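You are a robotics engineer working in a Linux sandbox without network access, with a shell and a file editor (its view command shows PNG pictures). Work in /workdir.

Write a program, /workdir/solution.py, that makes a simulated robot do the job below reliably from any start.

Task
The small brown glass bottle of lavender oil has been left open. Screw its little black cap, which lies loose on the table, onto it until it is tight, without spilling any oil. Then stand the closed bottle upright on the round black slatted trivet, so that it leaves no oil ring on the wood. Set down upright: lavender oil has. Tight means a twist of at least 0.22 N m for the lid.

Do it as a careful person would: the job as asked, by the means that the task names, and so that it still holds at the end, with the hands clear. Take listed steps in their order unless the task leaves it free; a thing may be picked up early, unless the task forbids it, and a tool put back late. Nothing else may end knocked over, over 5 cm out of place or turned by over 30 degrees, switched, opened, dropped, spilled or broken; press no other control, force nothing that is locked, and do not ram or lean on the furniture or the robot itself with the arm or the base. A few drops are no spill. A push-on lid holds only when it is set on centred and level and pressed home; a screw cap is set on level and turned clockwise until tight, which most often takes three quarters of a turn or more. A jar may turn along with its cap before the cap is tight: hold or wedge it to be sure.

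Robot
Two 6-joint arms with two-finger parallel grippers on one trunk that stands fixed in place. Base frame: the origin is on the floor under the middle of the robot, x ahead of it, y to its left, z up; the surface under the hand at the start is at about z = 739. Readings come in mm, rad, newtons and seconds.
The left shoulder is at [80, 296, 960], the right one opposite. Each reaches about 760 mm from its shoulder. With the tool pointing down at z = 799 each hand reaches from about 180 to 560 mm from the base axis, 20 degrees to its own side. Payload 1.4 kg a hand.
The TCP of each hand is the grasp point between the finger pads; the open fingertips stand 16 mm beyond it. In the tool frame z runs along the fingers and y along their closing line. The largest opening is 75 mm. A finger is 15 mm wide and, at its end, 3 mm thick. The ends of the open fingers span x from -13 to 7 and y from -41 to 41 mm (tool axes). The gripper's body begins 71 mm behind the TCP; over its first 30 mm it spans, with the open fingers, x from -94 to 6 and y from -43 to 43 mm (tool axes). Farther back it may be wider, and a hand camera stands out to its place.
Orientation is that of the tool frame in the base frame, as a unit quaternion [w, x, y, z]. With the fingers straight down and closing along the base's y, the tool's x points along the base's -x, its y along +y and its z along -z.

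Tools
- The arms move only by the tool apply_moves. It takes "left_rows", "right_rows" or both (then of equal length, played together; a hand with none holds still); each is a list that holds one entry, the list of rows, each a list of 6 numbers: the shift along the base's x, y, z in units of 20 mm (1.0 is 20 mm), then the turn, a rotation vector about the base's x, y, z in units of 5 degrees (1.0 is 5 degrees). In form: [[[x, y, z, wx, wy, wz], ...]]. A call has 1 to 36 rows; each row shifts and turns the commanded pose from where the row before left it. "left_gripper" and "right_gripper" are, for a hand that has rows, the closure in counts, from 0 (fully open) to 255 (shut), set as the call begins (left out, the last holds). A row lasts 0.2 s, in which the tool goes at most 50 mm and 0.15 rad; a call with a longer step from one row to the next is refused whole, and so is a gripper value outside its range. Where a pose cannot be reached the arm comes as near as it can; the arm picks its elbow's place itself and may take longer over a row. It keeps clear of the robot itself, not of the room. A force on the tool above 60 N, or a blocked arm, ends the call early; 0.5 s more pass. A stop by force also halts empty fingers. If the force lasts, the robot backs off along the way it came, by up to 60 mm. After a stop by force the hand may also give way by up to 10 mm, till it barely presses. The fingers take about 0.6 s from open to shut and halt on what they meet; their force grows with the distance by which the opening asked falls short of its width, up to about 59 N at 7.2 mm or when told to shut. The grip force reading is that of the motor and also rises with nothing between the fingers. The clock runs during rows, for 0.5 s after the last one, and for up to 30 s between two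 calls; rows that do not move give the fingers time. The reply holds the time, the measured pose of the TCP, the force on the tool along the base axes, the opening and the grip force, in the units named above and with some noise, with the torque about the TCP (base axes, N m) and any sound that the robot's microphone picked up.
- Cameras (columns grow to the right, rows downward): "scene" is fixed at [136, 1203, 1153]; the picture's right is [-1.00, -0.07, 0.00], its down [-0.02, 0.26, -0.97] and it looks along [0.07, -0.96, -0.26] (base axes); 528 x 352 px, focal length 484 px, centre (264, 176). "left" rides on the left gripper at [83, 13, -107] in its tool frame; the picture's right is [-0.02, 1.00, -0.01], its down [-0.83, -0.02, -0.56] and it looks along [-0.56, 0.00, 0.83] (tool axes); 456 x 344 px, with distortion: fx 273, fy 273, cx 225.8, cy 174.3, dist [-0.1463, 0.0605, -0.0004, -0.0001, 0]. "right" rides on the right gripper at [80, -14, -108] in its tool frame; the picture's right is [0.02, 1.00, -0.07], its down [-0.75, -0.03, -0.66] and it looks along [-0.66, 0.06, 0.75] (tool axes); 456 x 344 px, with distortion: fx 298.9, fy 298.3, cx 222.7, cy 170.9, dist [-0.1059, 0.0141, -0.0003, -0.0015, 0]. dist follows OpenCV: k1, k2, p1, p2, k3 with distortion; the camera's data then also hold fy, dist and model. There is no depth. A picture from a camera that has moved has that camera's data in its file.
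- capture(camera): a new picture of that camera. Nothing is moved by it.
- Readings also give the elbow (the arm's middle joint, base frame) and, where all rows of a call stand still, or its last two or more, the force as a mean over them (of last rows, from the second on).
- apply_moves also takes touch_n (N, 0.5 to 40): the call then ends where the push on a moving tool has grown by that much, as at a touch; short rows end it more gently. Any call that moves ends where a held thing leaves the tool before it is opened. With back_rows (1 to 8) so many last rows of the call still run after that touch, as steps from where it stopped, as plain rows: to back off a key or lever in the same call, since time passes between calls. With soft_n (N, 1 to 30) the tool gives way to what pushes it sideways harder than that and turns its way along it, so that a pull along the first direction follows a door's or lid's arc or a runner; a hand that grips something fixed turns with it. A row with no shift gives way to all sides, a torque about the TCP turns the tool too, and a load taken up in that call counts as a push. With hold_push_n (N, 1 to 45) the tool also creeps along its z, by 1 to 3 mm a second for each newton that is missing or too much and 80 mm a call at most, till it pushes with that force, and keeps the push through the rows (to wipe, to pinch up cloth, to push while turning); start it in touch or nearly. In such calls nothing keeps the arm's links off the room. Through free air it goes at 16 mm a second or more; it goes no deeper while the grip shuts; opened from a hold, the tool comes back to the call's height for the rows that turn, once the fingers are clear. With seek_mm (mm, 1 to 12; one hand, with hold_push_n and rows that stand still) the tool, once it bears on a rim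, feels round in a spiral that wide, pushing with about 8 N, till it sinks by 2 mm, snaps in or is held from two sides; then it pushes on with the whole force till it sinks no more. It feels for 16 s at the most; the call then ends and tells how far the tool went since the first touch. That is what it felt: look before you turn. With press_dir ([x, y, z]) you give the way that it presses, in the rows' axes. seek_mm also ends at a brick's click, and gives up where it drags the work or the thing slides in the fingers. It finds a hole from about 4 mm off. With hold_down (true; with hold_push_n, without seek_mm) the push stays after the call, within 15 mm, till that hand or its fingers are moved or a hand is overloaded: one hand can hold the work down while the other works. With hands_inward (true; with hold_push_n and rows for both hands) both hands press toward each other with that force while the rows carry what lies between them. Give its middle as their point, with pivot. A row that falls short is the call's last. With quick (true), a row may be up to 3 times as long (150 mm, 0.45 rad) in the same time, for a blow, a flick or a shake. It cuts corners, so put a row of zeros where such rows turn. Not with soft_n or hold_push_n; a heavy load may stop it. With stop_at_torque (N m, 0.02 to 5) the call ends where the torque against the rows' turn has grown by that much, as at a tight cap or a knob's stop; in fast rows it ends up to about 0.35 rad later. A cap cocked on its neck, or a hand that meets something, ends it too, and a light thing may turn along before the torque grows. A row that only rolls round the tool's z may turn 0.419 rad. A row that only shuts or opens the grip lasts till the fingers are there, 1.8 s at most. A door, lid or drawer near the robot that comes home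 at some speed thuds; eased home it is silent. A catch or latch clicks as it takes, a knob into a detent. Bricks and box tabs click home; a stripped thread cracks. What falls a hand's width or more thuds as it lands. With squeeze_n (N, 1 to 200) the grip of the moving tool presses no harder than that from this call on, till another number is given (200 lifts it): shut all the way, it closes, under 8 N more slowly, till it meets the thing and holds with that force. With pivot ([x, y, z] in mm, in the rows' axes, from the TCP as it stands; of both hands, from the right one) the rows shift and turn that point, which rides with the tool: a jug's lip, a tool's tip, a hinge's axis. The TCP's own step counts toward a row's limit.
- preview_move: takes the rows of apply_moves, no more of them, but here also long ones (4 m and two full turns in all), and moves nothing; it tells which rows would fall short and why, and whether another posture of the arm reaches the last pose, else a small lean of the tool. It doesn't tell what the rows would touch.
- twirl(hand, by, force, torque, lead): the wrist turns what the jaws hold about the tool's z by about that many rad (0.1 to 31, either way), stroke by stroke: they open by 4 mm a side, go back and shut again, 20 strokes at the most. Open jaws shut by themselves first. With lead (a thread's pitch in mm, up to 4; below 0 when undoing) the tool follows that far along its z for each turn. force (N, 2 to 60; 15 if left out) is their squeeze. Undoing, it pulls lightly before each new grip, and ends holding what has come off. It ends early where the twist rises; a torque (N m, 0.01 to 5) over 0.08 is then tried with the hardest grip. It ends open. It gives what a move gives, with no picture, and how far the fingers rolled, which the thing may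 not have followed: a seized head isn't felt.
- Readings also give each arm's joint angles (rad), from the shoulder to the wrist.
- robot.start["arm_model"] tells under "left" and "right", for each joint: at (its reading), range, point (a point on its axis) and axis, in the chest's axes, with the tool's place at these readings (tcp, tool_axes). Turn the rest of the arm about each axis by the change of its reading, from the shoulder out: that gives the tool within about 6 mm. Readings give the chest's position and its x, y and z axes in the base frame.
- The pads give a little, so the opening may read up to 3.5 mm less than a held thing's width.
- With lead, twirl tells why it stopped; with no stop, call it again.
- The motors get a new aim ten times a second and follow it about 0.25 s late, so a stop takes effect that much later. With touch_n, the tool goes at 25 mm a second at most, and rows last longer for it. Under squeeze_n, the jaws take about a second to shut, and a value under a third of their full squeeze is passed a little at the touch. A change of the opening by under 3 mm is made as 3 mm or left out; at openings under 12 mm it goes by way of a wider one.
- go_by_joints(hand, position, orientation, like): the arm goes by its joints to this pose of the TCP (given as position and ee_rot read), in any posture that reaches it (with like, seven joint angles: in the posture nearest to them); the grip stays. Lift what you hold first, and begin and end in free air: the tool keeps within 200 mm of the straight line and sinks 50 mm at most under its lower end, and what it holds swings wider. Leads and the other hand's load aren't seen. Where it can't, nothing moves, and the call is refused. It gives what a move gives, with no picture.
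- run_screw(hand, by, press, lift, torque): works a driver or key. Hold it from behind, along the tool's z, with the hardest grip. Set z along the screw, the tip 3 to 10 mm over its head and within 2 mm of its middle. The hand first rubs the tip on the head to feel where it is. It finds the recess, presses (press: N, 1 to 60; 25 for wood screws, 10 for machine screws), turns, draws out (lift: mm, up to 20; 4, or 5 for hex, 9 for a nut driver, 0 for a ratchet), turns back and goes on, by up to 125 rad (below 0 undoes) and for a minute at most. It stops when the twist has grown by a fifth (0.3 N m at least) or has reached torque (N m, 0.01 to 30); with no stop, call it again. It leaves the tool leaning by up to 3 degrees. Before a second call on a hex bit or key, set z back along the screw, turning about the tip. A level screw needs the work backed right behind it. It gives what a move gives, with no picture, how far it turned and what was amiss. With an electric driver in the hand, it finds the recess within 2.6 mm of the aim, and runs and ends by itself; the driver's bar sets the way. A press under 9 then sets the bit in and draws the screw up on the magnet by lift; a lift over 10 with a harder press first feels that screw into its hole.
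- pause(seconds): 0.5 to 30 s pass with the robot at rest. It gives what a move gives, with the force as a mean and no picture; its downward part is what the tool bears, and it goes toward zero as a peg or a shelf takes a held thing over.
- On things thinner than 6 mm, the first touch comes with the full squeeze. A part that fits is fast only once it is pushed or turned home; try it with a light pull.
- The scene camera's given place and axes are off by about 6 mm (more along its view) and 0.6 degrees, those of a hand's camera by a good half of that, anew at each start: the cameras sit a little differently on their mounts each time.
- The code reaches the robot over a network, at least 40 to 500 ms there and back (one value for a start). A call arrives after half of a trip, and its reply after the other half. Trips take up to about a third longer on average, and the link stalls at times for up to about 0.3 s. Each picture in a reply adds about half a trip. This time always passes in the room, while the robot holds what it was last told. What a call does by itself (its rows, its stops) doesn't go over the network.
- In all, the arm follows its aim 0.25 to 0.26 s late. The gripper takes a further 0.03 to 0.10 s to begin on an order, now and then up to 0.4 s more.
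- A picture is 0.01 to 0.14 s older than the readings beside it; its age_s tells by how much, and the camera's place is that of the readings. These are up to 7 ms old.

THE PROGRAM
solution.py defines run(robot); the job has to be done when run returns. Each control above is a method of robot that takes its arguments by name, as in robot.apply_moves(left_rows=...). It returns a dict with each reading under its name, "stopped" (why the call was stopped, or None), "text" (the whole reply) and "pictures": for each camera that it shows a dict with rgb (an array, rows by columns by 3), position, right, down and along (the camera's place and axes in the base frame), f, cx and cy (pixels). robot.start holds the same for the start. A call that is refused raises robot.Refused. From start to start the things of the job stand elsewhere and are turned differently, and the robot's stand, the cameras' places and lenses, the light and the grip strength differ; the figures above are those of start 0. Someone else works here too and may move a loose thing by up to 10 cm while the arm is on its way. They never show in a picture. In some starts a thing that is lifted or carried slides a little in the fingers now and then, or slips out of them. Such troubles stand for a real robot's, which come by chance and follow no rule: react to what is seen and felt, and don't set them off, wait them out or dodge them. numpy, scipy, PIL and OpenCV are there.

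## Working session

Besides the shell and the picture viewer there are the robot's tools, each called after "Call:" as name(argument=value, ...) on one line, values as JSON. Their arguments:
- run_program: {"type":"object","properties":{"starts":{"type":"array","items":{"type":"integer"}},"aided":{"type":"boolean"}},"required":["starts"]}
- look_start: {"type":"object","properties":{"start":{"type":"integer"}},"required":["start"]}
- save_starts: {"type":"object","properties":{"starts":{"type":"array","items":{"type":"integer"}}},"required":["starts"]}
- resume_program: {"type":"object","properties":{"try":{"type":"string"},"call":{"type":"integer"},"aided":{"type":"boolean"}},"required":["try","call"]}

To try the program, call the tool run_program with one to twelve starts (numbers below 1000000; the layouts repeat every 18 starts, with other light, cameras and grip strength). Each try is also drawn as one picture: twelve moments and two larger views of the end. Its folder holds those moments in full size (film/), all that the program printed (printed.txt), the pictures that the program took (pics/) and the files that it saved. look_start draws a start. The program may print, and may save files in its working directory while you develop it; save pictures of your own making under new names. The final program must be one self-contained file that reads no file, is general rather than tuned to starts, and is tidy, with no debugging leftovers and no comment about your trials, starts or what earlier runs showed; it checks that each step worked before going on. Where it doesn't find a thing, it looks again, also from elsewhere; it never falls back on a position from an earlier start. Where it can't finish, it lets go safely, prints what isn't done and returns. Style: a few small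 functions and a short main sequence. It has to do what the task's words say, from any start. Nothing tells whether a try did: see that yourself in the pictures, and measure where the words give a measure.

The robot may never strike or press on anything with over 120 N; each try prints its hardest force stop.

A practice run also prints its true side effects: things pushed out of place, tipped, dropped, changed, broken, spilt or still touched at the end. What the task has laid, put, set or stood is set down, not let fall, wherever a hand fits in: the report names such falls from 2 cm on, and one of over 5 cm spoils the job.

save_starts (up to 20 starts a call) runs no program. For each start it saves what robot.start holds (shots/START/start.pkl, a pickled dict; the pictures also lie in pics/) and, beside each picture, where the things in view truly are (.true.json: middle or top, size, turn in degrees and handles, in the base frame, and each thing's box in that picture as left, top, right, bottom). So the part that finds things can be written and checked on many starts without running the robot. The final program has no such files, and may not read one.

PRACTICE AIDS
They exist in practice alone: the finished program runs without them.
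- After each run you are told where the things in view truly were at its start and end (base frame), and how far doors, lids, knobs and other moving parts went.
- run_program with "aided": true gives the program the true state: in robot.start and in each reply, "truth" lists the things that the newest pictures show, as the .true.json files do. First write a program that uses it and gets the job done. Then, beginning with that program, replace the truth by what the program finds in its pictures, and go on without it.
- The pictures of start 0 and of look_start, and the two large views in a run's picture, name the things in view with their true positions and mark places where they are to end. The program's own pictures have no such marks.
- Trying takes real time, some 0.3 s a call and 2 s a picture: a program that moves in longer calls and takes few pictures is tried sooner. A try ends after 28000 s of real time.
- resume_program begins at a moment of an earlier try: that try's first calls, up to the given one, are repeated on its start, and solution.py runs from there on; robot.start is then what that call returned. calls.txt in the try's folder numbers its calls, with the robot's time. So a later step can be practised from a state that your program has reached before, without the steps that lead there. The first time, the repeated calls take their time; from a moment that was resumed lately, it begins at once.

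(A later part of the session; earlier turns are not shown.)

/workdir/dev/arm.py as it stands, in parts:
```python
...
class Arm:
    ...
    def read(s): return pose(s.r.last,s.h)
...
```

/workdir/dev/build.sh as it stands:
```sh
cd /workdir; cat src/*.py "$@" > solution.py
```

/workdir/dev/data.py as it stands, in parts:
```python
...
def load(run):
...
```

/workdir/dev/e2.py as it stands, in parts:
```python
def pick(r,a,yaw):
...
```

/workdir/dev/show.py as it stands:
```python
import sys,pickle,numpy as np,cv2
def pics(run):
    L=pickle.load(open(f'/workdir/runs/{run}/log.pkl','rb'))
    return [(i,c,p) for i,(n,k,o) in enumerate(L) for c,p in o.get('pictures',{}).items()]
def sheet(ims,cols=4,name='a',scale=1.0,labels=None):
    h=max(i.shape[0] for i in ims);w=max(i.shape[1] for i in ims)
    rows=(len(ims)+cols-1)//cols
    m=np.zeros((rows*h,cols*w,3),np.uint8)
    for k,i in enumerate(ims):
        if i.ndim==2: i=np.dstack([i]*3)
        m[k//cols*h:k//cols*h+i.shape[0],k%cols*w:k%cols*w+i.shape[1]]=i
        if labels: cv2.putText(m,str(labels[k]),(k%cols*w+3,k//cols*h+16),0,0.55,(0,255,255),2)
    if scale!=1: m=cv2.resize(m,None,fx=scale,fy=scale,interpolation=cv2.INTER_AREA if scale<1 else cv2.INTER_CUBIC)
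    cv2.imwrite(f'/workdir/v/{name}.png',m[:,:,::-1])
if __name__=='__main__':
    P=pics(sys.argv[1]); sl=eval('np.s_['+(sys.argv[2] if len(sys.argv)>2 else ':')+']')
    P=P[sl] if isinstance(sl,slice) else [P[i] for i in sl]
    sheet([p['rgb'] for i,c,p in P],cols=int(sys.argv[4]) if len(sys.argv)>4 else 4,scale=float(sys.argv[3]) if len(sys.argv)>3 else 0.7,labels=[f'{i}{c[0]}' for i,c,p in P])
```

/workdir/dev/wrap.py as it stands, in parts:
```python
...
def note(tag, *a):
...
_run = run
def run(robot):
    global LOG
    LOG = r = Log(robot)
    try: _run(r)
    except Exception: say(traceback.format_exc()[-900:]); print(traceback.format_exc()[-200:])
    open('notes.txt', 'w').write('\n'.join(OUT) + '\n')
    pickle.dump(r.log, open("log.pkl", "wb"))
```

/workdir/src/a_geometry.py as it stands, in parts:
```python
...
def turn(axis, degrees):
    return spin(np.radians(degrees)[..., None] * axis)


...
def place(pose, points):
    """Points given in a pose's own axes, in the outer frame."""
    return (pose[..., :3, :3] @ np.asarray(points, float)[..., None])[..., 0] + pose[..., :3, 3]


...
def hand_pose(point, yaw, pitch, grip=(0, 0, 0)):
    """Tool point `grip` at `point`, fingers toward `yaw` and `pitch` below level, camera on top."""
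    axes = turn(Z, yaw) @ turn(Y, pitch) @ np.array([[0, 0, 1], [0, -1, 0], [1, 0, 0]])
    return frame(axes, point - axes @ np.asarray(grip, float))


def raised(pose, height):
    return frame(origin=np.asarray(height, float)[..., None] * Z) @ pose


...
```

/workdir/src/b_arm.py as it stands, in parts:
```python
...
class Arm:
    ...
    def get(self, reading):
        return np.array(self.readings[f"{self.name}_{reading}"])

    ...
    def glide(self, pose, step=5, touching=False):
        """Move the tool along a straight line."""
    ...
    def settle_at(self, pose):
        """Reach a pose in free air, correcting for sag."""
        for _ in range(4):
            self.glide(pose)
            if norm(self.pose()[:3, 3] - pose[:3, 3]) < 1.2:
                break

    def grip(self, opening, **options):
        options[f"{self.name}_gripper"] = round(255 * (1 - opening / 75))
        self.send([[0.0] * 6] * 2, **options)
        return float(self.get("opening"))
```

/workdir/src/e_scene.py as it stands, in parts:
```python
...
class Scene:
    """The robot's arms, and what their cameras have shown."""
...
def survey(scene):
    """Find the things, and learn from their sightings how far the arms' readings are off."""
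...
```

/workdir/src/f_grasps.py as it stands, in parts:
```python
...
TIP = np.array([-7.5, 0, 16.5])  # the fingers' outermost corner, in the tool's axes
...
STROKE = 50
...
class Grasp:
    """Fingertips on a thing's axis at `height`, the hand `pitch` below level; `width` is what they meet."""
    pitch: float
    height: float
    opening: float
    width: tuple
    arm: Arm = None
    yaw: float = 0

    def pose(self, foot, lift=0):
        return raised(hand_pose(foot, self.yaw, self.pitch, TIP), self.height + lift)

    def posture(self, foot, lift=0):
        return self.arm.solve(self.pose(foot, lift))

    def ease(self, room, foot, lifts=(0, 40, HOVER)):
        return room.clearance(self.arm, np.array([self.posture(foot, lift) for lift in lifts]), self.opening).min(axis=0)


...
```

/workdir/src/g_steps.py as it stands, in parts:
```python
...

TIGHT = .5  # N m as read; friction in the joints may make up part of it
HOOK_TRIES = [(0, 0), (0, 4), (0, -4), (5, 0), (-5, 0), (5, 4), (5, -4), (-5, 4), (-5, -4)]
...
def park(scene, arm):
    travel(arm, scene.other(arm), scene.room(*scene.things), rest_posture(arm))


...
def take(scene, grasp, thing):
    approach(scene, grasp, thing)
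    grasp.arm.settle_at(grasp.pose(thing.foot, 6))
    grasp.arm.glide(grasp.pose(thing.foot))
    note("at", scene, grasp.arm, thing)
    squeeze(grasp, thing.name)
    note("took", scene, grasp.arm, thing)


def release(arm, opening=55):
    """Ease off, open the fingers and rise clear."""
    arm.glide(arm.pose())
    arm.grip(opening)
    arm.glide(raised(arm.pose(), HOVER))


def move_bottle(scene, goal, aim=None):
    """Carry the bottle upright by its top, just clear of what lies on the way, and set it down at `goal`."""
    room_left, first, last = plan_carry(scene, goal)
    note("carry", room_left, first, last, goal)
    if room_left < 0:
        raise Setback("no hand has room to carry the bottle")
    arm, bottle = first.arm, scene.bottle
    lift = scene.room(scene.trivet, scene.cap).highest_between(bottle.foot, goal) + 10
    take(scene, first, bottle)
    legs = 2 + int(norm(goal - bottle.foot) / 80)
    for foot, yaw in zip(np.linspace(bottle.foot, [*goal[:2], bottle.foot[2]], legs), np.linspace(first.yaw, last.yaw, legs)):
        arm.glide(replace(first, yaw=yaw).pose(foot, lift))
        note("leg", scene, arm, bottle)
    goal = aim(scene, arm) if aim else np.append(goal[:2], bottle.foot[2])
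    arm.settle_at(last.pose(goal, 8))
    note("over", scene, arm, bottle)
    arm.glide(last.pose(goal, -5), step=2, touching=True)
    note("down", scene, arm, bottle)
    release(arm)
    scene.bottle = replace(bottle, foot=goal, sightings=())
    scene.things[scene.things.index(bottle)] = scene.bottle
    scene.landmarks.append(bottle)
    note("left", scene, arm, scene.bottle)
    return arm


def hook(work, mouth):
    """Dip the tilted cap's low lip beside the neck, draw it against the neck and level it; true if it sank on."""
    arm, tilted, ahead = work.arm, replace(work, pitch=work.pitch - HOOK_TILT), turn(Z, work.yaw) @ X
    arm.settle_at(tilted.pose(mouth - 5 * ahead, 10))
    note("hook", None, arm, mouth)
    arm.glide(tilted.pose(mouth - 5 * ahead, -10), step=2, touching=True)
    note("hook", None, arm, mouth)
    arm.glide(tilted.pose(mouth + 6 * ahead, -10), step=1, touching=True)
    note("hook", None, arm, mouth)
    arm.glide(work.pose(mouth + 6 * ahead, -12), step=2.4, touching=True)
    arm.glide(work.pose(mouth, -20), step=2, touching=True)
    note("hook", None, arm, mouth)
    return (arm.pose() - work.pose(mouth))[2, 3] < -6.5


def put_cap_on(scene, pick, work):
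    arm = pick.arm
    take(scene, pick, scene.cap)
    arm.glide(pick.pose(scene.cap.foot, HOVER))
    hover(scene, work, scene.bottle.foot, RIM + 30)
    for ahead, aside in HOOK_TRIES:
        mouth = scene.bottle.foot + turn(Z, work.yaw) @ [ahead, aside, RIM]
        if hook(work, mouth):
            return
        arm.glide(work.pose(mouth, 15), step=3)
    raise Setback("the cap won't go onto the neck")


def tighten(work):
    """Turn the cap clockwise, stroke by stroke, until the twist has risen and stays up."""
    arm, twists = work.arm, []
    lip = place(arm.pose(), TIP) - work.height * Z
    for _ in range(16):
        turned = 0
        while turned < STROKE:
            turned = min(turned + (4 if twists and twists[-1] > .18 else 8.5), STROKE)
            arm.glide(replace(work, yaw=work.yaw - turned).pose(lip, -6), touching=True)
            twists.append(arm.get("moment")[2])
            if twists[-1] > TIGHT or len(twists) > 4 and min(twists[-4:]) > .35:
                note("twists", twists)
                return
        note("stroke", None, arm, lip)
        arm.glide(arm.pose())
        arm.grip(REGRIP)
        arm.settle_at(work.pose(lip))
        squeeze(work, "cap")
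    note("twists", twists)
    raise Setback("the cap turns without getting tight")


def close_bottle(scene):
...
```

Call:
run_program(starts=[110], aided=true)

```text
start 110: the program ran to its end; ended at 520 s after 201 calls; force stops 0; side effects: none; picture: runs/022_start110/film.png
truly, at the start (base frame, mm): lavender oil bottle middle [338.0, -101.0, 784.0], turned -12.0 degrees; trivet top [250.0, 135.0, 763.0], turned 146.0 degrees; trivet middle [250.0, 135.0, 754.0], turned 146.0 degrees; wooden spoon middle [531.0, -345.0, 906.0], turned -148.0 degrees; lid middle [218.0, -104.0, 753.0], turned 140.0 degrees; small cooking pot middle [488.0, -350.0, 856.0], turned 88.0 degrees; double hot plate plug middle [576.0, 1.0, 796.0], turned -2.0 degrees; double hot plate cord middle [531.0, -115.0, 753.0]; double hot plate middle [501.0, -493.0, 777.0], turned 95.0 degrees; jar lid middle [564.0, 353.0, 865.0], turned 51.0 degrees
truly, at the end (base frame, mm): lavender oil bottle middle [247.0, 122.0, 803.0], turned 3.0 degrees; wooden spoon middle [531.0, -345.0, 906.0], turned -148.0 degrees; small cooking pot middle [488.0, -350.0, 856.0], turned 88.0 degrees; lid middle [247.0, 122.0, 838.0], turned -96.0 degrees; trivet middle [250.0, 135.0, 754.0], turned 146.0 degrees; double hot plate middle [501.0, -493.0, 777.0], turned 95.0 degrees; wooden spoon middle [544.0, -610.0, 906.0], turned -154.0 degrees; double hot plate cord middle [531.0, -115.0, 753.0]; wide cooking pot middle [515.0, -635.0, 856.0], turned 88.0 degrees; double hot plate plug middle [576.0, 1.0, 796.0], turned -2.0 degrees
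truly, parts that move: left heat knob turns from 0 (shut) to 130 (open) degrees: 0 at the start, 0 to 0 on the way, 0 at the end
```

```bash
cd /workdir && cat runs/022_start110/notes.txt
```

```text
42 survey cap[ 215.5 -106.9  742.4] n8 e[-2.5 -2.9 -1.6] bottle[ 337.  -104.4  742.4] n9 e[-1.  -3.4 -1.6] trivet[248.1 133.  742.4] n9 e[-1.9 -2.  -2.1]
42 station 10 l p40 y250 r p70 y130 r p70 y150
46 recheck r bottle 0.94 s1.01 [ 0.9 -0.3  0. ]
48 recheck r bottle 0.83 s1.01 [0.2 0.6 0. ]
54 recheck l bottle 1.00 s1.02 [-0.3  2.2  0. ]
59 recheck l bottle 1.00 s1.01 [ 0.1 -0.6  0. ]
63 at l [-0.3  0.9 32.1] op 74.9 Fz -0.5 B[ 338. -101.  744.] t0 y-12.0
65 took l [-0.4  0.6 32.5] op 30.7 Fz -0.2 B[ 338. -101.  744.] t0 y-12.0
70 recheck r cap 1.00 s1.02 [0.1 1.1 0. ]
73 recheck r cap 0.94 s1.01 [0.2 0.3 0. ]
77 at r [-1.4 -1.4  2.9] op 48.0 Fz 1.9 C[ 218. -104.  744.] t0 y140.0
79 took r [-0.9 -0.5  3.5] op 22.7 Fz 0.4 C[ 217. -104.  744.] t0 y139.0
85 hook r [ 4.5 -2.2 14. ] op 22.7 Fz 0.6 B[ 338. -101.  744.] t0 y-12.0 C[ 344. -104.  834.] t15 y160.0
87 hook r [ 5.  -1.5  1.7] op 22.7 Fz 0.9 B[ 338. -100.  744.] t0 y-12.0 C[ 345. -104.  822.] t15 y159.0
89 hook r [-2.5  2.2 -3.7] op 22.7 Fz 0.9 B[ 336. -100.  744.] t0 y-12.0 C[ 338. -101.  817.] t14 y159.0
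92 hook r [-2.8  1.9 -8.8] op 22.7 Fz 3.0 B[ 337. -100.  744.] t1 y-13.0 C[ 336. -100.  813.] t2 y159.0
99 stroke r [2.4 1.8 2. ] op 22.7 Fz 1.5 B[338. -99. 744.] t1 y-12.0 C[338. -99. 812.] t1 y108.0
111 stroke r [2.3 1.9 1.2] op 22.7 Fz 2.4 B[ 338. -100.  744.] t0 y-11.0 C[ 338. -100.  811.] t0 y56.0
122 stroke r [1.7 1.8 2.6] op 22.7 Fz 3.5 B[ 337. -100.  744.] t1 y-11.0 C[ 337. -100.  811.] t1 y5.0
135 stroke r [0.7 0.8 1.3] op 22.4 Fz 2.6 B[ 337. -100.  744.] t1 y-11.0 C[ 336. -101.  810.] t1 y-47.0
149 stroke r [1.4 0.8 0.1] op 22.4 Fz 0.8 B[ 337. -100.  744.] t1 y-11.0 C[ 337. -101.  810.] t1 y-99.0
156 twists 2 6 4 3 2 2 1 -3 8 7 1 3 5 4 5 -2 -2 3 2 6 -2 4 -3 0 4 5 2 -4 0 7 9 74
164 carry 22 l p75 y234 l p75 y248 [247.5 133.6 758.7]
171 recheck l bottle 1.00 s0.99 [-2.8 -0.4  0. ]
175 recheck l bottle 0.97 s0.99 [0.8 0.7 0. ]
178 at l [ 0.6 -0.2 71.1] op 54.4 Fz -0.3 B[ 336. -101.  744.] t0 y-11.0
180 took l [ 0.7 -0.7 71.1] op 22.7 Fz -0.1 B[ 336. -101.  744.] t1 y-11.0
182 leg l [ 0.4  1.5 88.4] op 22.7 Fz -0.5 B[336. -98. 761.] t1 y-11.0
184 leg l [-22.2  59.7  94.2] op 22.7 Fz -0.2 B[312. -41. 767.] t1 y-7.0
186 leg l [-44.3 117.6  94.8] op 22.7 Fz -1.8 B[291.  18. 768.] t0 y-4.0
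188 leg l [-64.6 178.8  94.8] op 22.7 Fz -0.8 B[271.  78. 768.] t0 y0.0
190 leg l [-86.4 237.3  94.3] op 22.7 Fz -1.9 B[249. 136. 767.] t0 y3.0
192 recheck l trivet 0.53 s0.96 [ 0.6 -0.3  0. ]
193 over l [-92.1 230.4  93.7] op 22.7 Fz 0.0 B[243. 130. 766.] t0 y3.0
195 down l [-88.6 222.8  90.1] op 22.7 Fz 4.6 B[247. 121. 763.] t2 y3.0
199 left l [  4.2  -7.7 154. ] op 54.7 Fz -0.2 B[247. 122. 763.] t0 y3.0
```

View /workdir/runs/022_start110/film.png

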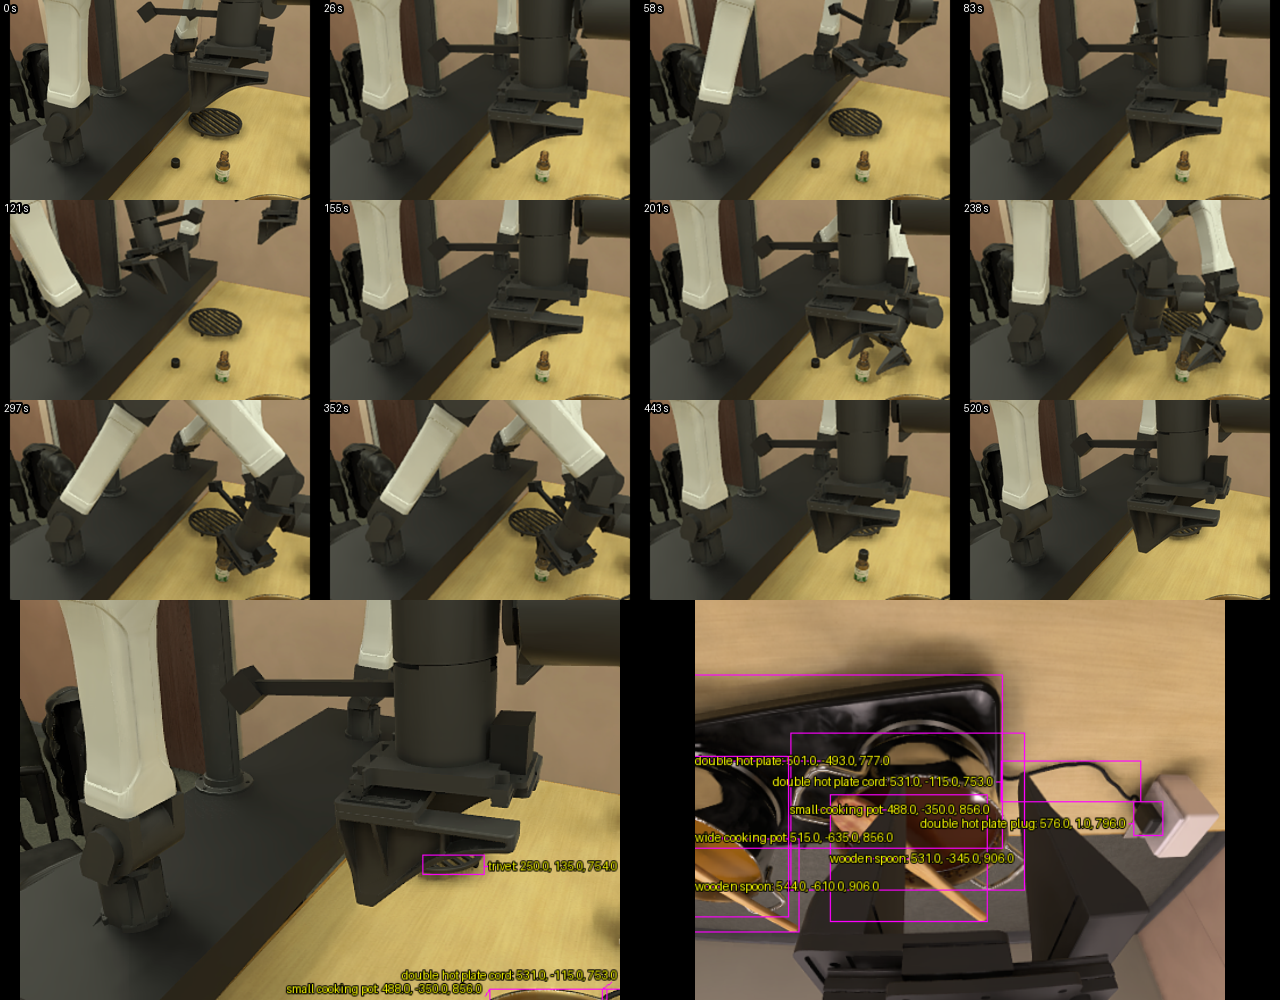

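```bash
cd /workdir/dev && python3 - <<'E'
from show import *
L=pickle.load(open('/workdir/runs/022_start110/log.pkl','rb'))
for i in list(range(143,162)):
    n,k,o=L[i]
    if n=='apply_moves': print(i,o['time'],o['right_moment'],o['left_moment'],o['right_force'],o['left_force'],o['right_opening'],o['left_opening'],o['right_finger_force'])
P=[p for p in pics('022_start110') if p[0] in (48,59,65,73,85,92,171,175,180,192,195,199)]
sheet([p['rgb'] for i,c,p in P],cols=4,scale=.8,labels=[f'{i}{c[0]}' for i,c,p in P])
E
```

```text
143 381.4 [-0.04, 0.01, -0.05] [-0.13, 0.0, -0.07] [2.1, 1.1, 0.3] [-2.4, 0.3, -0.6] 22.7 30.4 55.3
144 384.0 [-0.06, 0.12, 0.04] [-0.01, -0.1, 0.01] [1.2, 0.1, 1.0] [-1.5, 0.8, 0.1] 22.7 30.4 55.2
145 386.6 [0.03, 0.17, 0.05] [-0.09, -0.09, 0.04] [1.8, 0.1, 0.5] [-0.4, 1.5, 0.0] 22.4 30.4 55.2
146 389.1 [-0.03, 0.2, 0.02] [0.03, -0.13, 0.04] [0.4, 0.3, 0.7] [-2.0, 1.5, 0.5] 22.4 30.4 55.3
147 391.8 [-0.1, 0.16, -0.04] [0.17, -0.24, 0.04] [-5.3, -1.3, 0.2] [-0.7, 1.5, 1.0] 22.4 30.4 55.0
148 394.3 [-0.01, 0.15, 0.0] [0.11, -0.1, -0.03] [2.3, 0.6, 0.5] [-1.4, 0.8, 0.4] 22.4 30.4 54.8
149 396.8 [-0.06, 0.15, 0.07] [0.1, -0.08, -0.02] [0.5, -1.3, 0.8] [-1.7, 0.5, 0.0] 22.4 30.4 54.8
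151 399.3 [0.05, 0.11, 0.06] [0.13, -0.14, 0.01] [0.0, -0.5, -0.1] [-1.8, 0.4, 1.1] 22.4 30.4 55.2
152 400.6 [0.0, -0.04, -0.04] [-0.09, -0.01, -0.04] [-2.7, -0.7, -0.2] [-1.0, 1.3, -0.6] 34.6 30.4 0.0
153 405.6 [0.03, 0.01, 0.02] [-0.09, -0.02, -0.08] [-0.2, -0.9, -0.7] [-0.9, -0.5, 0.8] 34.6 30.4 0.1
154 406.9 [-0.04, 0.04, 0.06] [0.01, -0.01, -0.03] [-2.1, -0.5, 0.0] [-1.1, 0.5, -0.5] 22.4 30.4 54.7
155 409.4 [-0.08, 0.1, 0.09] [0.07, -0.12, 0.06] [0.7, -1.8, 1.9] [-0.6, 1.3, 0.0] 22.4 30.4 55.3
156 412.0 [-0.22, 0.06, 0.74] [0.3, -0.15, -0.65] [3.1, -0.3, 2.2] [-0.6, 2.0, 1.0] 22.4 30.4 55.4
157 414.3 [-0.12, 0.19, 0.21] [0.16, -0.26, -0.23] [0.9, -1.0, 0.1] [-1.2, 1.3, 0.8] 22.4 30.4 55.3
158 415.6 [0.02, -0.04, 0.04] [-0.06, -0.03, -0.07] [-1.8, -1.6, 0.1] [-1.4, -0.1, -0.1] 54.4 30.4 0.0
159 420.9 [-0.06, -0.01, 0.03] [-0.1, 0.0, -0.07] [1.0, 0.0, -0.1] [-1.5, 0.3, -1.0] 54.4 30.4 0.1
160 428.0 [-0.03, -0.03, -0.07] [-0.08, -0.02, -0.04] [-2.7, 0.5, -1.8] [-1.2, 0.6, -0.1] 54.4 30.4 0.1
161 430.1 [-0.03, -0.03, 0.0] [-0.04, -0.04, 0.01] [-2.2, -0.3, -1.9] [-1.3, 0.6, 0.4] 54.4 30.4 0.0
```

View /workdir/v/a.png

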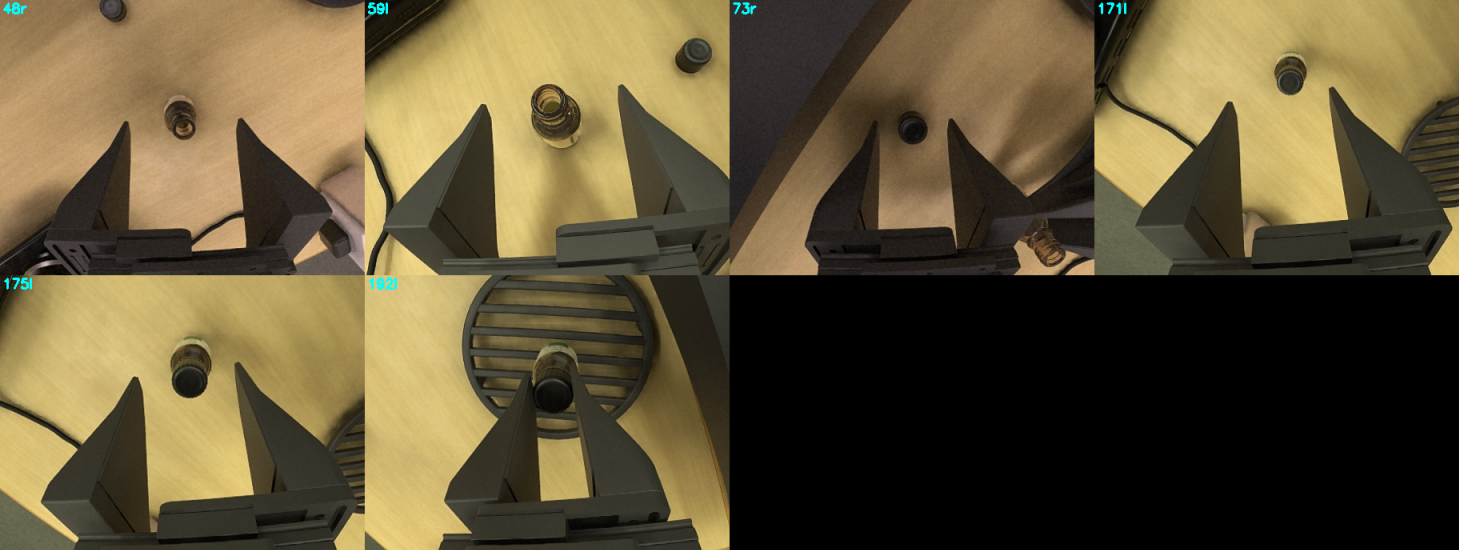

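```bash
cd /workdir && python3 - <<'E'
s=open('src/f_grasps.py').read()
s=s.replace('''    yaw: float = 0

    def pose(self, foot, lift=0):
        return raised(hand_pose(foot, self.yaw, self.pitch, TIP), self.height + lift)
''','''    yaw: float = 0
    beyond: float = 0

    def ahead(self):
        return turn(Z, self.yaw) @ X

    def pose(self, foot, lift=0):
        return raised(hand_pose(foot + self.beyond * self.ahead(), self.yaw, self.pitch, TIP), self.height + lift)
''')
open('src/f_grasps.py','w').write(s)
s=open('src/g_steps.py').read()
s=s.replace('''    note("took", scene, grasp.arm, thing)
''','''    note("took", scene, grasp.arm, thing)
    return replace(grasp, height=tip[2], beyond=tip @ grasp.ahead())


def set_down(grasp, foot):
    """Lower the held thing in small steps, until the hand no longer follows."""
    arm = grasp.arm
    arm.settle_at(grasp.pose(foot, 8))
    for lift in range(4, -12, -2):
        arm.glide(grasp.pose(foot, lift), touching=True)
        note("lag", lift, (arm.pose() - grasp.pose(foot, lift))[:3, 3])
        if lift <= 0 and (arm.pose() - grasp.pose(foot, lift))[2, 3] > 3:
            break
''')
s=s.replace('''    note("at", scene, grasp.arm, thing)
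''','''    tip = place(grasp.arm.pose(), TIP) - thing.foot
''')
s=s.replace("    take(scene, first, bottle)\n","    first = take(scene, first, bottle)\n    last = replace(first, yaw=last.yaw)\n")
s=s.replace('''    arm.settle_at(last.pose(goal, 8))
    note("over", scene, arm, bottle)
    arm.glide(last.pose(goal, -5), step=2, touching=True)
''','''    note("over", scene, arm, bottle)
    set_down(last, goal)
''')
s=s.replace('''        note("leg", scene, arm, bottle)\n''','')
s=s.replace(", goal) + 10",", goal) + 14")
s=s.replace('''    take(scene, pick, scene.cap)
''','''    pick = take(scene, pick, scene.cap)
    work = replace(work, height=pick.height, beyond=pick.beyond)
''')
s=s.replace("def tighten(work):","def tighten(work, holder):").replace("    tighten(work)\n","    tighten(work, hold.arm)\n")
s=s.replace('''        turned = 0
        while turned < STROKE:
            turned = min(turned + (4 if twists and twists[-1] > .18 else 8.5), STROKE)
''','''        for turned in range(5, STROKE + 1, 5):
''')
s=s.replace('arm.get("moment")[2])','(arm.get("moment") - holder.get("moment"))[2] / 2)').replace("TIGHT = .5 ","TIGHT = .42 ").replace("min(twists[-4:]) > .35","min(twists[-4:]) > .28")
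s=s.replace('''    note("hook", None, arm, mouth)
    arm.glide(tilted.pose(mouth + 6 * ahead, -10), step=1, touching=True)
    note("hook", None, arm, mouth)
''','''    arm.glide(tilted.pose(mouth + 6 * ahead, -10), step=1, touching=True)
''').replace('''        note("stroke", None, arm, lip)\n''','')
s=s[:s.index('def run(robot)')]+'''def run(robot):
    scene = Scene(robot)
    for _ in range(3):
        try:
            survey(scene)
            note("survey", scene)
            if not scene.tight:
                close_bottle(scene)
            arm = move_bottle(scene, scene.trivet.foot + 18 * Z, gap_between_slats)
            park(scene, arm)
            return
        except Setback as trouble:
            print(trouble)
            note("SETBACK", trouble)
            for arm in sorted(scene.arms, key=lambda arm: -arm.pose()[2, 3]):
                if arm.pose()[2, 3] < scene.table + 150:
                    release(arm, 75)
                    arm.grip(75)
                    park(scene, arm)
            scene.views, scene.landmarks = [], []
'''
open('src/g_steps.py','w').write(s)
E
bash dev/build.sh dev/wrap.py
```

```text
(no output)
```

Call:
run_program(starts=[109,112,114,117], aided=true)

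```text
start 109: the program ran to its end; ended at 579 s after 234 calls; force stops 0; side effects: none; picture: runs/023_start109/film.png
truly, at the start (base frame, mm): lavender oil bottle middle [447.0, -167.0, 774.0], turned -109.0 degrees; trivet top [305.0, 232.0, 753.0], turned 168.0 degrees; wooden spoon middle [502.0, -349.0, 897.0], turned -149.0 degrees; small cooking pot middle [459.0, -353.0, 846.0], turned 87.0 degrees; trivet middle [305.0, 232.0, 744.0], turned 168.0 degrees; double hot plate cord middle [507.0, -118.0, 744.0]; double hot plate plug middle [554.0, -3.0, 787.0], turned -3.0 degrees; jar lid middle [550.0, 366.0, 855.0], turned 87.0 degrees; double hot plate middle [469.0, -495.0, 767.0], turned 94.0 degrees; jam jar middle [550.0, 366.0, 796.0], turned 87.0 degrees; wooden spoon middle [510.0, -614.0, 897.0], turned -155.0 degrees
truly, at the end (base frame, mm): lavender oil bottle middle [312.0, 243.0, 793.0], turned -29.0 degrees; trivet top [305.0, 232.0, 753.0], turned 168.0 degrees; lid middle [312.0, 243.0, 828.0], turned -80.0 degrees; wooden spoon middle [502.0, -349.0, 897.0], turned -149.0 degrees; small cooking pot middle [459.0, -353.0, 846.0], turned 87.0 degrees; trivet middle [305.0, 232.0, 744.0], turned 168.0 degrees; double hot plate middle [469.0, -495.0, 767.0], turned 94.0 degrees; wooden spoon middle [510.0, -614.0, 897.0], turned -155.0 degrees; double hot plate cord middle [507.0, -118.0, 744.0]; wide cooking pot middle [480.0, -638.0, 846.0], turned 87.0 degrees; spray bottle middle [305.0, -658.0, 776.0], turned 57.0 degrees; double hot plate plug middle [554.0, -3.0, 787.0], turned -3.0 degrees; left heat knob middle [598.0, -565.0, 763.0], turned to 0.0 degrees (shut 0.0, open 130.0)
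truly, parts that move: left heat knob turns from 0 (shut) to 130 (open) degrees: 0 at the start, 0 to 0 on the way, 0 at the end

start 112: the program ran to its end; ended at 647 s after 250 calls; force stops 0; side effects: none; picture: runs/023_start112/film.png
truly, at the start (base frame, mm): lavender oil bottle middle [271.0, -174.0, 782.0], turned 107.0 degrees; trivet top [269.0, 107.0, 760.0], turned -160.0 degrees; trivet middle [269.0, 107.0, 751.0], turned -160.0 degrees; lid middle [216.0, -161.0, 751.0], turned 74.0 degrees; wooden spoon middle [519.0, -428.0, 905.0], turned -150.0 degrees; small cooking pot middle [475.0, -431.0, 854.0], turned 86.0 degrees; double hot plate plug middle [575.0, -83.0, 795.0], turned -4.0 degrees; double hot plate cord middle [526.0, -197.0, 752.0]; jar lid middle [574.0, 303.0, 863.0], turned 136.0 degrees; double hot plate middle [484.0, -574.0, 775.0], turned 94.0 degrees
truly, at the end (base frame, mm): lavender oil bottle middle [265.0, 110.0, 800.0], turned 136.0 degrees; trivet top [269.0, 107.0, 760.0], turned -160.0 degrees; wooden spoon middle [519.0, -428.0, 905.0], turned -150.0 degrees; small cooking pot middle [475.0, -431.0, 854.0], turned 86.0 degrees; lid middle [265.0, 110.0, 835.0], turned -145.0 degrees; jam jar middle [574.0, 303.0, 804.0], turned 136.0 degrees; trivet middle [269.0, 107.0, 751.0], turned -160.0 degrees; double hot plate cord middle [526.0, -197.0, 752.0]; double hot plate middle [484.0, -574.0, 775.0], turned 94.0 degrees; double hot plate plug middle [575.0, -83.0, 795.0], turned -4.0 degrees; wooden spoon middle [523.0, -693.0, 905.0], turned -156.0 degrees

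start 114: the program ran to its end; ended at 695 s after 249 calls; force stops 0; side effects: none; picture: runs/023_start114/film.png
truly, at the start (base frame, mm): lavender oil bottle middle [421.0, -175.0, 787.0], turned -89.0 degrees; trivet top [262.0, 76.0, 766.0], turned 116.0 degrees; trivet middle [262.0, 76.0, 757.0], turned 116.0 degrees; wooden spoon middle [524.0, -373.0, 909.0], turned -146.0 degrees; small cooking pot middle [480.0, -379.0, 859.0], turned 90.0 degrees; lid middle [216.0, -141.0, 756.0], turned 61.0 degrees; double hot plate cord middle [517.0, -143.0, 756.0]; double hot plate plug middle [559.0, -26.0, 799.0], turned 0.0 degrees; double hot plate middle [498.0, -521.0, 780.0], turned 97.0 degrees
truly, at the end (base frame, mm): lavender oil bottle middle [254.0, 69.0, 806.0], turned -60.0 degrees; wooden spoon middle [524.0, -373.0, 909.0], turned -146.0 degrees; small cooking pot middle [480.0, -379.0, 859.0], turned 90.0 degrees; jar lid middle [533.0, 416.0, 868.0], turned 64.0 degrees; lid middle [254.0, 69.0, 841.0], turned -135.0 degrees; jam jar middle [533.0, 416.0, 808.0], turned 64.0 degrees; trivet middle [262.0, 76.0, 757.0], turned 116.0 degrees; double hot plate middle [498.0, -521.0, 780.0], turned 97.0 degrees; double hot plate cord middle [517.0, -143.0, 756.0]; wooden spoon middle [544.0, -637.0, 909.0], turned -152.0 degrees; double hot plate plug middle [559.0, -26.0, 799.0], turned 0.0 degrees; wide cooking pot middle [515.0, -663.0, 859.0], turned 90.0 degrees
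truly, parts that move: right heat knob turns from 0 (shut) to 130 (open) degrees: 0 at the start, 0 to 0 on the way, 0 at the end

start 117: the program ran to its end; ended at 654 s after 242 calls; force stops 0; side effects: none; picture: runs/023_start117/film.png
truly, at the start (base frame, mm): lavender oil bottle middle [445.0, -83.0, 784.0], turned 50.0 degrees; trivet top [253.0, 311.0, 762.0], turned 136.0 degrees; screw cap middle [215.0, -553.0, 1027.0], turned 22.0 degrees; glass water bottle middle [215.0, -553.0, 888.0], turned 22.0 degrees; spray button middle [362.0, -634.0, 836.0], slid to -0.0 (shut 0.0, open 5.0); spray bottle middle [362.0, -634.0, 786.0], turned 81.0 degrees; lid middle [215.0, -56.0, 753.0], turned 33.0 degrees; wooden spoon middle [537.0, -288.0, 906.0], turned -143.0 degrees; trivet middle [253.0, 311.0, 753.0], turned 136.0 degrees; wooden spoon middle [572.0, -550.0, 906.0], turned -149.0 degrees; glass jar middle [290.0, -708.0, 809.0], turned 42.0 degrees; double hot plate plug middle [552.0, 61.0, 796.0], turned 3.0 degrees; small cooking pot middle [494.0, -296.0, 855.0], turned 93.0 degrees; double hot plate middle [519.0, -437.0, 777.0], turned 100.0 degrees; wide cooking pot middle [545.0, -578.0, 855.0], turned 93.0 degrees; double hot plate cord middle [517.0, -58.0, 753.0]
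truly, at the end (base frame, mm): lavender oil bottle middle [246.0, 300.0, 802.0], turned 136.0 degrees; trivet top [253.0, 311.0, 762.0], turned 136.0 degrees; lid middle [246.0, 300.0, 837.0], turned -152.0 degrees; wooden spoon middle [537.0, -288.0, 906.0], turned -143.0 degrees; small cooking pot middle [494.0, -296.0, 855.0], turned 93.0 degrees; jar lid middle [495.0, 434.0, 865.0], turned 58.0 degrees; trivet middle [253.0, 311.0, 753.0], turned 136.0 degrees; screw cap middle [215.0, -553.0, 1027.0], turned 22.0 degrees; jam jar middle [495.0, 434.0, 805.0], turned 58.0 degrees; glass water bottle middle [215.0, -553.0, 888.0], turned 22.0 degrees; double hot plate middle [519.0, -437.0, 777.0], turned 100.0 degrees; wooden spoon middle [572.0, -550.0, 906.0], turned -149.0 degrees; wide cooking pot middle [545.0, -578.0, 855.0], turned 93.0 degrees; right heat knob middle [627.0, -338.0, 773.0], turned to 0.0 degrees (shut 0.0, open 130.0); spray bottle middle [362.0, -634.0, 786.0], turned 81.0 degrees; double hot plate plug middle [552.0, 61.0, 796.0], turned 3.0 degrees
truly, parts that move: spray button slides from 0 (shut) to 5 (open) mm: -0 at the start, -0 to -0 on the way, -0 at the end; right heat knob turns from 0 (shut) to 130 (open) degrees: 0 at the start, 0 to 0 on the way, 0 at the end; left heat knob turns from 0 (shut) to 130 (open) degrees: 0 at the start, 0 to 0 on the way, 0 at the end
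```

```bash
cd /workdir; for r in runs/023*; do echo == $r; cat $r/notes.txt; done
```

```text
== runs/023_start109
41 survey cap[200.8 -82.1 735.5] n7 e[ 1.8 -4.1  1.5] bottle[ 449.4 -172.8  735.5] n6 e[ 2.4 -5.8  1.5] trivet[309.4 230.4 735.5] n7 e[ 4.4 -1.6  1. ]
41 carry 22 r p75 y308 r p75 y333 [320.  -60.  735.5]
46 recheck r bottle 1.00 s0.98 [ 0.1 -1.5  0. ]
48 recheck r bottle 1.00 s0.99 [0.9 0.  0. ]
51 took r [ 1.8  0.8 69.6] op 16.9 Fz 0.1 B[ 448. -167.  735.] t1 y-109.0
56 over r [-128.8  114.4   83.7] op 16.6 Fz -0.4 B[317. -54. 747.] t1 y-74.0
61 lag 4 [1.9 2.2 2.1]
62 lag 2 [2.2 1.9 4.1]
63 lag 0 [2.9 2.8 5.9]
63 down r [-126.   116.7   75. ] op 16.4 Fz 1.7 B[321. -52. 735.] t1 y-72.0
67 left r [  5.3   4.  155.2] op 54.6 Fz -0.8 B[322. -52. 734.] t0 y-72.0
69 recheck r bottle 1.00 s1.00 [4.4 3.6 0. ]
70 station 9 l p40 y250 r p70 y140 r p70 y150
74 recheck r bottle 0.81 s0.99 [-0.5 -1.2  0. ]
76 recheck r bottle 0.75 s1.01 [ 0.1 -0.7  0. ]
81 recheck l bottle 1.00 s1.01 [-1.6  1.3  0. ]
83 recheck l bottle 1.00 s1.02 [-0.1 -0.3  0. ]
86 took l [ 1.1 -0.8 34.4] op 30.4 Fz 1.0 B[323. -52. 734.] t0 y-72.0
92 recheck r cap 0.94 s0.95 [0.1 0.8 0. ]
94 recheck r cap 0.89 s0.91 [0.6 0.4 0. ]
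100 took r [-0.5  0.9  2.8] op 22.6 Fz -0.1 C[200. -77. 735.] t0 y131.0
105 hook r [ 3.3 -2.  11.4] op 22.4 Fz 0.5 B[323. -52. 734.] t0 y-72.0 C[328. -55. 822.] t14 y148.0
110 hook r [-2.5  0.8 -8.6] op 22.4 Fz 2.3 B[321. -53. 735.] t1 y-72.0 C[321. -52. 803.] t2 y148.0
191 twists 2 0 -2 2 -2 2 1 -4 0 -0 -1 -0 -2 -4 0 1 4 2 -0 4 4 -1 -2 -4 1 1 2 -1 6 0 3 5 0 1 4 4 4 2 -2 2 0 3 2 0 3 2 4 6 -1 14 15 21 60
199 carry 22 l p75 y16 l p75 y54 [310.3 230.2 753.1]
203 recheck l bottle 0.97 s0.99 [-1.6 -0.2  0. ]
208 recheck l bottle 0.92 s1.00 [-0.3 -0.3  0. ]
214 took l [-1.6  0.8 68.8] op 22.6 Fz -1.0 B[319. -52. 735.] t1 y-67.0
221 recheck l trivet 0.64 s0.99 [-0.  -0.5  0. ]
221 over l [-13.9 286.   99.8] op 22.6 Fz -0.9 B[305. 233. 767.] t1 y-29.0
224 lag 4 [ 0.5 -0.6  0.4]
225 lag 2 [-0.5 -0.1 -1. ]
226 lag 0 [ 0.6 -0.  -0.7]
227 lag -2 [ 1.1 -0.5  1. ]
228 lag -4 [2.  0.3 3. ]
228 down l [ -8.8 295.5  85.6] op 22.6 Fz -0.6 B[310. 243. 753.] t1 y-29.0
232 left l [  2.9  -1.1 148.3] op 54.6 Fz -0.9 B[312. 243. 753.] t0 y-29.0
== runs/023_start112
43 survey cap[ 218.6 -158.1  742.7] n13 e[2.6 2.9 0.7] bottle[ 273.6 -170.5  742.7] n13 e[2.6 3.5 0.7] trivet[269.6 111.4 742.7] n11 e[0.6 4.4 0.7]
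43 carry 22 r p75 y101 r p75 y108 [ 290.  -120.   742.7]
50 recheck r bottle 0.94 s1.01 [ 0.8 -1.   0. ]
54 recheck r bottle 0.94 s1.00 [ 0.8 -1.   0. ]
57 took r [-0.4 -1.6 67.9] op 16.8 Fz 0.4 B[ 270. -174.  743.] t1 y107.0
60 over r [17.7 48.3 82.3] op 16.8 Fz -0.3 B[ 288. -124.  757.] t0 y114.0
63 lag 4 [0.1 1.4 0.7]
64 lag 2 [ 0.2  1.9 -1.1]
65 lag 0 [-1.4  2.4 -0. ]
66 lag -2 [0.6 2.7 1.9]
67 lag -4 [1.9 2.9 4. ]
67 down r [19.2 53.3 67.8] op 16.8 Fz 0.7 B[ 289. -118.  743.] t1 y115.0
71 left r [  2.5   4.1 148.7] op 54.9 Fz -0.3 B[ 290. -117.  742.] t0 y114.0
73 recheck r bottle 0.92 s1.00 [2.4 5.7 0. ]
74 station 16 l p40 y230 r p70 y120 r p70 y150
79 recheck r bottle 0.89 s1.00 [-0.7 -0.1  0. ]
82 recheck r bottle 0.83 s1.00 [-0.4 -0.   0. ]
89 recheck l bottle 0.97 s0.99 [-1.7 -1.6  0. ]
92 recheck l bottle 0.94 s1.00 [ 0.1 -0.3  0. ]
97 took l [-2.  -0.1 34.2] op 30.8 Fz -0.4 B[ 288. -116.  743.] t0 y115.0
105 recheck r cap 0.92 s1.01 [-0.8 -0.   0. ]
108 recheck r cap 0.89 s1.00 [ 0.  -0.3  0. ]
114 took r [0.5 0.5 2.6] op 22.4 Fz -0.6 C[ 217. -161.  743.] t0 y74.0
121 hook r [ 4.  -2.4 11.9] op 22.4 Fz -0.1 B[ 288. -116.  743.] t0 y115.0 C[ 295. -121.  831.] t15 y103.0
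126 hook r [-1.5  2.3 -8.5] op 22.4 Fz 2.5 B[ 288. -115.  743.] t1 y115.0 C[ 288. -115.  811.] t1 y104.0
202 twists 4 0 4 -1 3 -0 0 1 0 4 1 -1 2 0 2 2 2 5 1 -2 0 2 3 3 -0 1 0 4 3 4 -1 0 -2 -2 1 3 -1 -1 0 3 -1 4 1 0 1 2 0 4 8 12 12 44
210 carry 22 l p75 y219 l p75 y238 [269.  110.2 761.7]
217 recheck l bottle 1.00 s0.97 [-1.8  1.7  0. ]
222 recheck l bottle 0.89 s0.97 [-0.1 -0.8  0. ]
228 took l [-2.5  2.8 64.6] op 22.8 Fz -0.5 B[ 286. -113.  743.] t2 y117.0
234 recheck l trivet 0.61 s0.98 [ 0.9 -0.4  0. ]
234 over l [-18.1 224.   97.1] op 22.8 Fz -0.3 B[271. 107. 778.] t2 y136.0
238 lag 4 [ 0.7 -0.5  0.1]
239 lag 2 [ 0.9 -0.6 -0.3]
240 lag 0 [ 2.2  0.4 -0.2]
241 lag -2 [-0.2  0.9 -0.8]
242 lag -4 [-0.  -0.2  0.3]
243 lag -6 [ 1.6 -2.5  2.2]
244 lag -8 [-0.2 -4.   4.2]
244 down l [-24.6 228.   79.5] op 22.8 Fz -0.1 B[266. 112. 761.] t2 y136.0
248 left l [ -0.2  -4.9 142.3] op 54.6 Fz -0.8 B[265. 110. 760.] t0 y136.0
== runs/023_start114
43 survey cap[ 213.4 -140.9  742.6] n12 e[-2.6  0.1 -4.4] bottle[ 419.4 -174.9  742.6] n12 e[-1.6  0.1 -4.4] trivet[259.4  77.  742.6] n12 e[-2.6  1.  -4.9]
43 carry 22 r p75 y289 r p75 y303 [ 290.  -150.   742.6]
48 recheck r bottle 1.00 s0.99 [0.4 0.  0. ]
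53 recheck r bottle 1.00 s1.00 [0.7 0.3 0. ]
56 took r [-0.6  1.2 68.8] op 16.6 Fz 0.3 B[ 420. -175.  747.] t1 y-89.0
60 over r [-129.1   26.6   84.1] op 16.6 Fz -0.6 B[ 293. -151.  761.] t1 y-75.0
63 lag 4 [-0.8 -0.8 -0.4]
64 lag 2 [-0.5 -0.9 -0.1]
65 lag 0 [0.6 0.1 1. ]
66 lag -2 [ 1.1 -0.6  2.7]
67 lag -4 [ 1.5 -0.6  4.7]
67 down r [-128.5   26.2   69.4] op 16.6 Fz 3.1 B[ 293. -151.  747.] t1 y-75.0
71 left r [  1.    2.1 149.8] op 54.6 Fz -1.1 B[ 294. -151.  747.] t0 y-75.0
73 recheck r bottle 1.00 s1.00 [ 1.5 -0.5  0. ]
74 station 12 l p40 y230 r p70 y110 r p70 y170
78 recheck r bottle 0.92 s1.00 [ 0.3 -0.5  0. ]
83 recheck r bottle 0.94 s1.02 [ 0.7 -0.   0. ]
88 recheck l bottle 0.94 s0.99 [-1.6  0.4  0. ]
93 recheck l bottle 1.00 s1.00 [0.2 0.7 0. ]
99 took l [ 0.2  0.4 31.6] op 30.7 Fz -0.5 B[ 293. -150.  747.] t0 y-75.0
107 recheck r cap 0.92 s1.02 [0.3 0.9 0. ]
109 recheck r cap 0.86 s1.02 [0.3 0.1 0. ]
112 took r [ 0.4 -0.4  2.3] op 22.6 Fz 0.4 C[ 216. -141.  747.] t0 y61.0
119 hook r [ 5.2 -2.4 14.2] op 22.6 Fz -0.9 B[ 293. -150.  747.] t1 y-76.0 C[ 300. -153.  840.] t16 y120.0
124 hook r [ -4.7  -0.1 -10.2] op 22.6 Fz 3.8 B[ 290. -151.  747.] t1 y-76.0 C[ 289. -151.  816.] t1 y121.0
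206 twists -1 0 -0 2 2 1 1 2 5 0 1 -2 -2 0 -4 0 -3 3 1 3 1 4 2 -0 0 -1 0 1 3 -2 -0 -1 -2 -1 1 0 1 -0 -2 -2 6 -2 1 -0 1 -2 -2 -3 2 2 5 0 6 54
214 carry 22 l p75 y227 l p75 y242 [258.6  77.5 759.7]
221 recheck l bottle 0.97 s0.98 [5.8 1.5 0. ]
223 recheck l bottle 1.00 s0.98 [0.3 0.3 0. ]
229 took l [-0.4 -0.9 68.6] op 22.6 Fz -0.6 B[ 299. -149.  747.] t0 y-75.0
235 recheck l trivet 0.72 s1.06 [-6.1  0.5  0. ]
235 over l [-38.7 227.1  98.6] op 22.6 Fz -2.1 B[261.  79. 777.] t0 y-60.0
239 lag 4 [ 0.3 -0.5 -0. ]
240 lag 2 [-0.9 -0.4  0.3]
241 lag 0 [-0.1 -1.7  1. ]
242 lag -2 [-0.1 -2.3  2.9]
243 lag -4 [ 1.4 -3.2  5. ]
243 down l [-46.3 217.8  87.5] op 22.6 Fz 1.2 B[253.  69. 766.] t1 y-60.0
247 left l [  1.7  -4.7 151.2] op 54.6 Fz -1.0 B[254.  69. 766.] t0 y-60.0
== runs/023_start117
42 survey cap[215.1 -54.6 741.4] n11 e[ 0.1  1.4 -2.6] bottle[446.7 -81.7 741.4] n6 e[ 1.7  1.3 -2.6] trivet[251.8 314.3 741.4] n4 e[-1.2  3.3 -2.6]
42 carry 21 r p105 y209 r p105 y236 [260.    0.  741.4]
48 recheck r bottle 0.92 s0.99 [0.6 0.8 0. ]
53 recheck r bottle 0.92 s0.98 [ 1.  -0.4  0. ]
59 took r [ 1.5  0.3 68. ] op 16.8 Fz 0.4 B[445. -83. 744.] t0 y50.0
64 over r [-186.7   82.8   82.3] op 16.7 Fz -0.7 B[259.  -2. 757.] t1 y77.0
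69 lag 4 [-0.4 -0.2  0.5]
70 lag 2 [0.4 0.7 0.4]
71 lag 0 [0.5 1.3 1.6]
72 lag -2 [0.7 2.4 3.5]
72 down r [-184.8   85.7   69.5] op 16.7 Fz 1.6 B[260.   1. 744.] t0 y77.0
76 left r [  1.3   5.4 151.9] op 54.7 Fz -1.7 B[261.   1. 744.] t0 y77.0
78 recheck r bottle 0.97 s0.99 [2.  3.5 0. ]
79 station 17 l p40 y240 r p70 y130 r p70 y160
83 recheck r bottle 0.97 s0.99 [-1.2 -2.6  0. ]
86 recheck r bottle 0.97 s0.98 [-0.3 -0.2  0. ]
91 recheck l bottle 1.00 s0.99 [ 1.1 -0.5  0. ]
93 recheck l bottle 1.00 s1.00 [-0.3 -0.1  0. ]
96 took l [ 0.1 -0.5 31.7] op 30.1 Fz 0.0 B[261.   1. 744.] t0 y76.0
103 recheck r cap 1.00 s1.01 [0.1 1.1 0. ]
106 recheck r cap 0.89 s1.01 [-0.9  0.5  0. ]
109 took r [0.6 0.6 3.6] op 22.6 Fz 0.1 C[216. -55. 744.] t0 y33.0
113 hook r [ 5.  -2.  13.5] op 22.4 Fz -0.3 B[261.   1. 744.] t0 y76.0 C[267.  -1. 833.] t18 y60.0
118 hook r [-1.5  1.6 -7.8] op 22.4 Fz 4.7 B[260.   2. 744.] t1 y76.0 C[260.   1. 813.] t1 y59.0
203 twists -1 0 0 -0 1 1 0 1 -0 -1 4 2 -0 3 1 2 2 2 1 2 2 2 0 3 2 2 -2 4 0 1 1 1 1 3 2 4 -1 2 -0 2 2 2 1 0 3 4 1 -0 -2 4 2 4 26 78
211 carry 22 l p75 y204 l p75 y264 [251.2 313.9 760. ]
215 recheck l bottle 0.97 s0.98 [-1.9 -0.5  0. ]
218 recheck l bottle 0.89 s0.97 [ 0.4 -0.1  0. ]
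222 took l [ 1.8 -0.5 69.4] op 22.6 Fz -0.4 B[260.  -1. 744.] t0 y75.0
229 recheck l trivet 0.61 s1.05 [-0.8 -2.2  0. ]
229 over l [ -9.5 314.   99.9] op 22.6 Fz -1.2 B[251. 312. 774.] t0 y135.0
232 lag 4 [ 0.2 -0.2 -0.2]
233 lag 2 [ 1.2 -0.4 -0.7]
234 lag 0 [ 1.3 -0.3  0.5]
235 lag -2 [ 0.3 -1.7  2.3]
236 lag -4 [ 1.1 -3.   4.3]
236 down l [-14.4 303.6  87.5] op 22.6 Fz 1.5 B[246. 302. 762.] t1 y136.0
240 left l [  1.5  -2.3 150.5] op 54.5 Fz -0.2 B[246. 300. 762.] t0 y136.0
```

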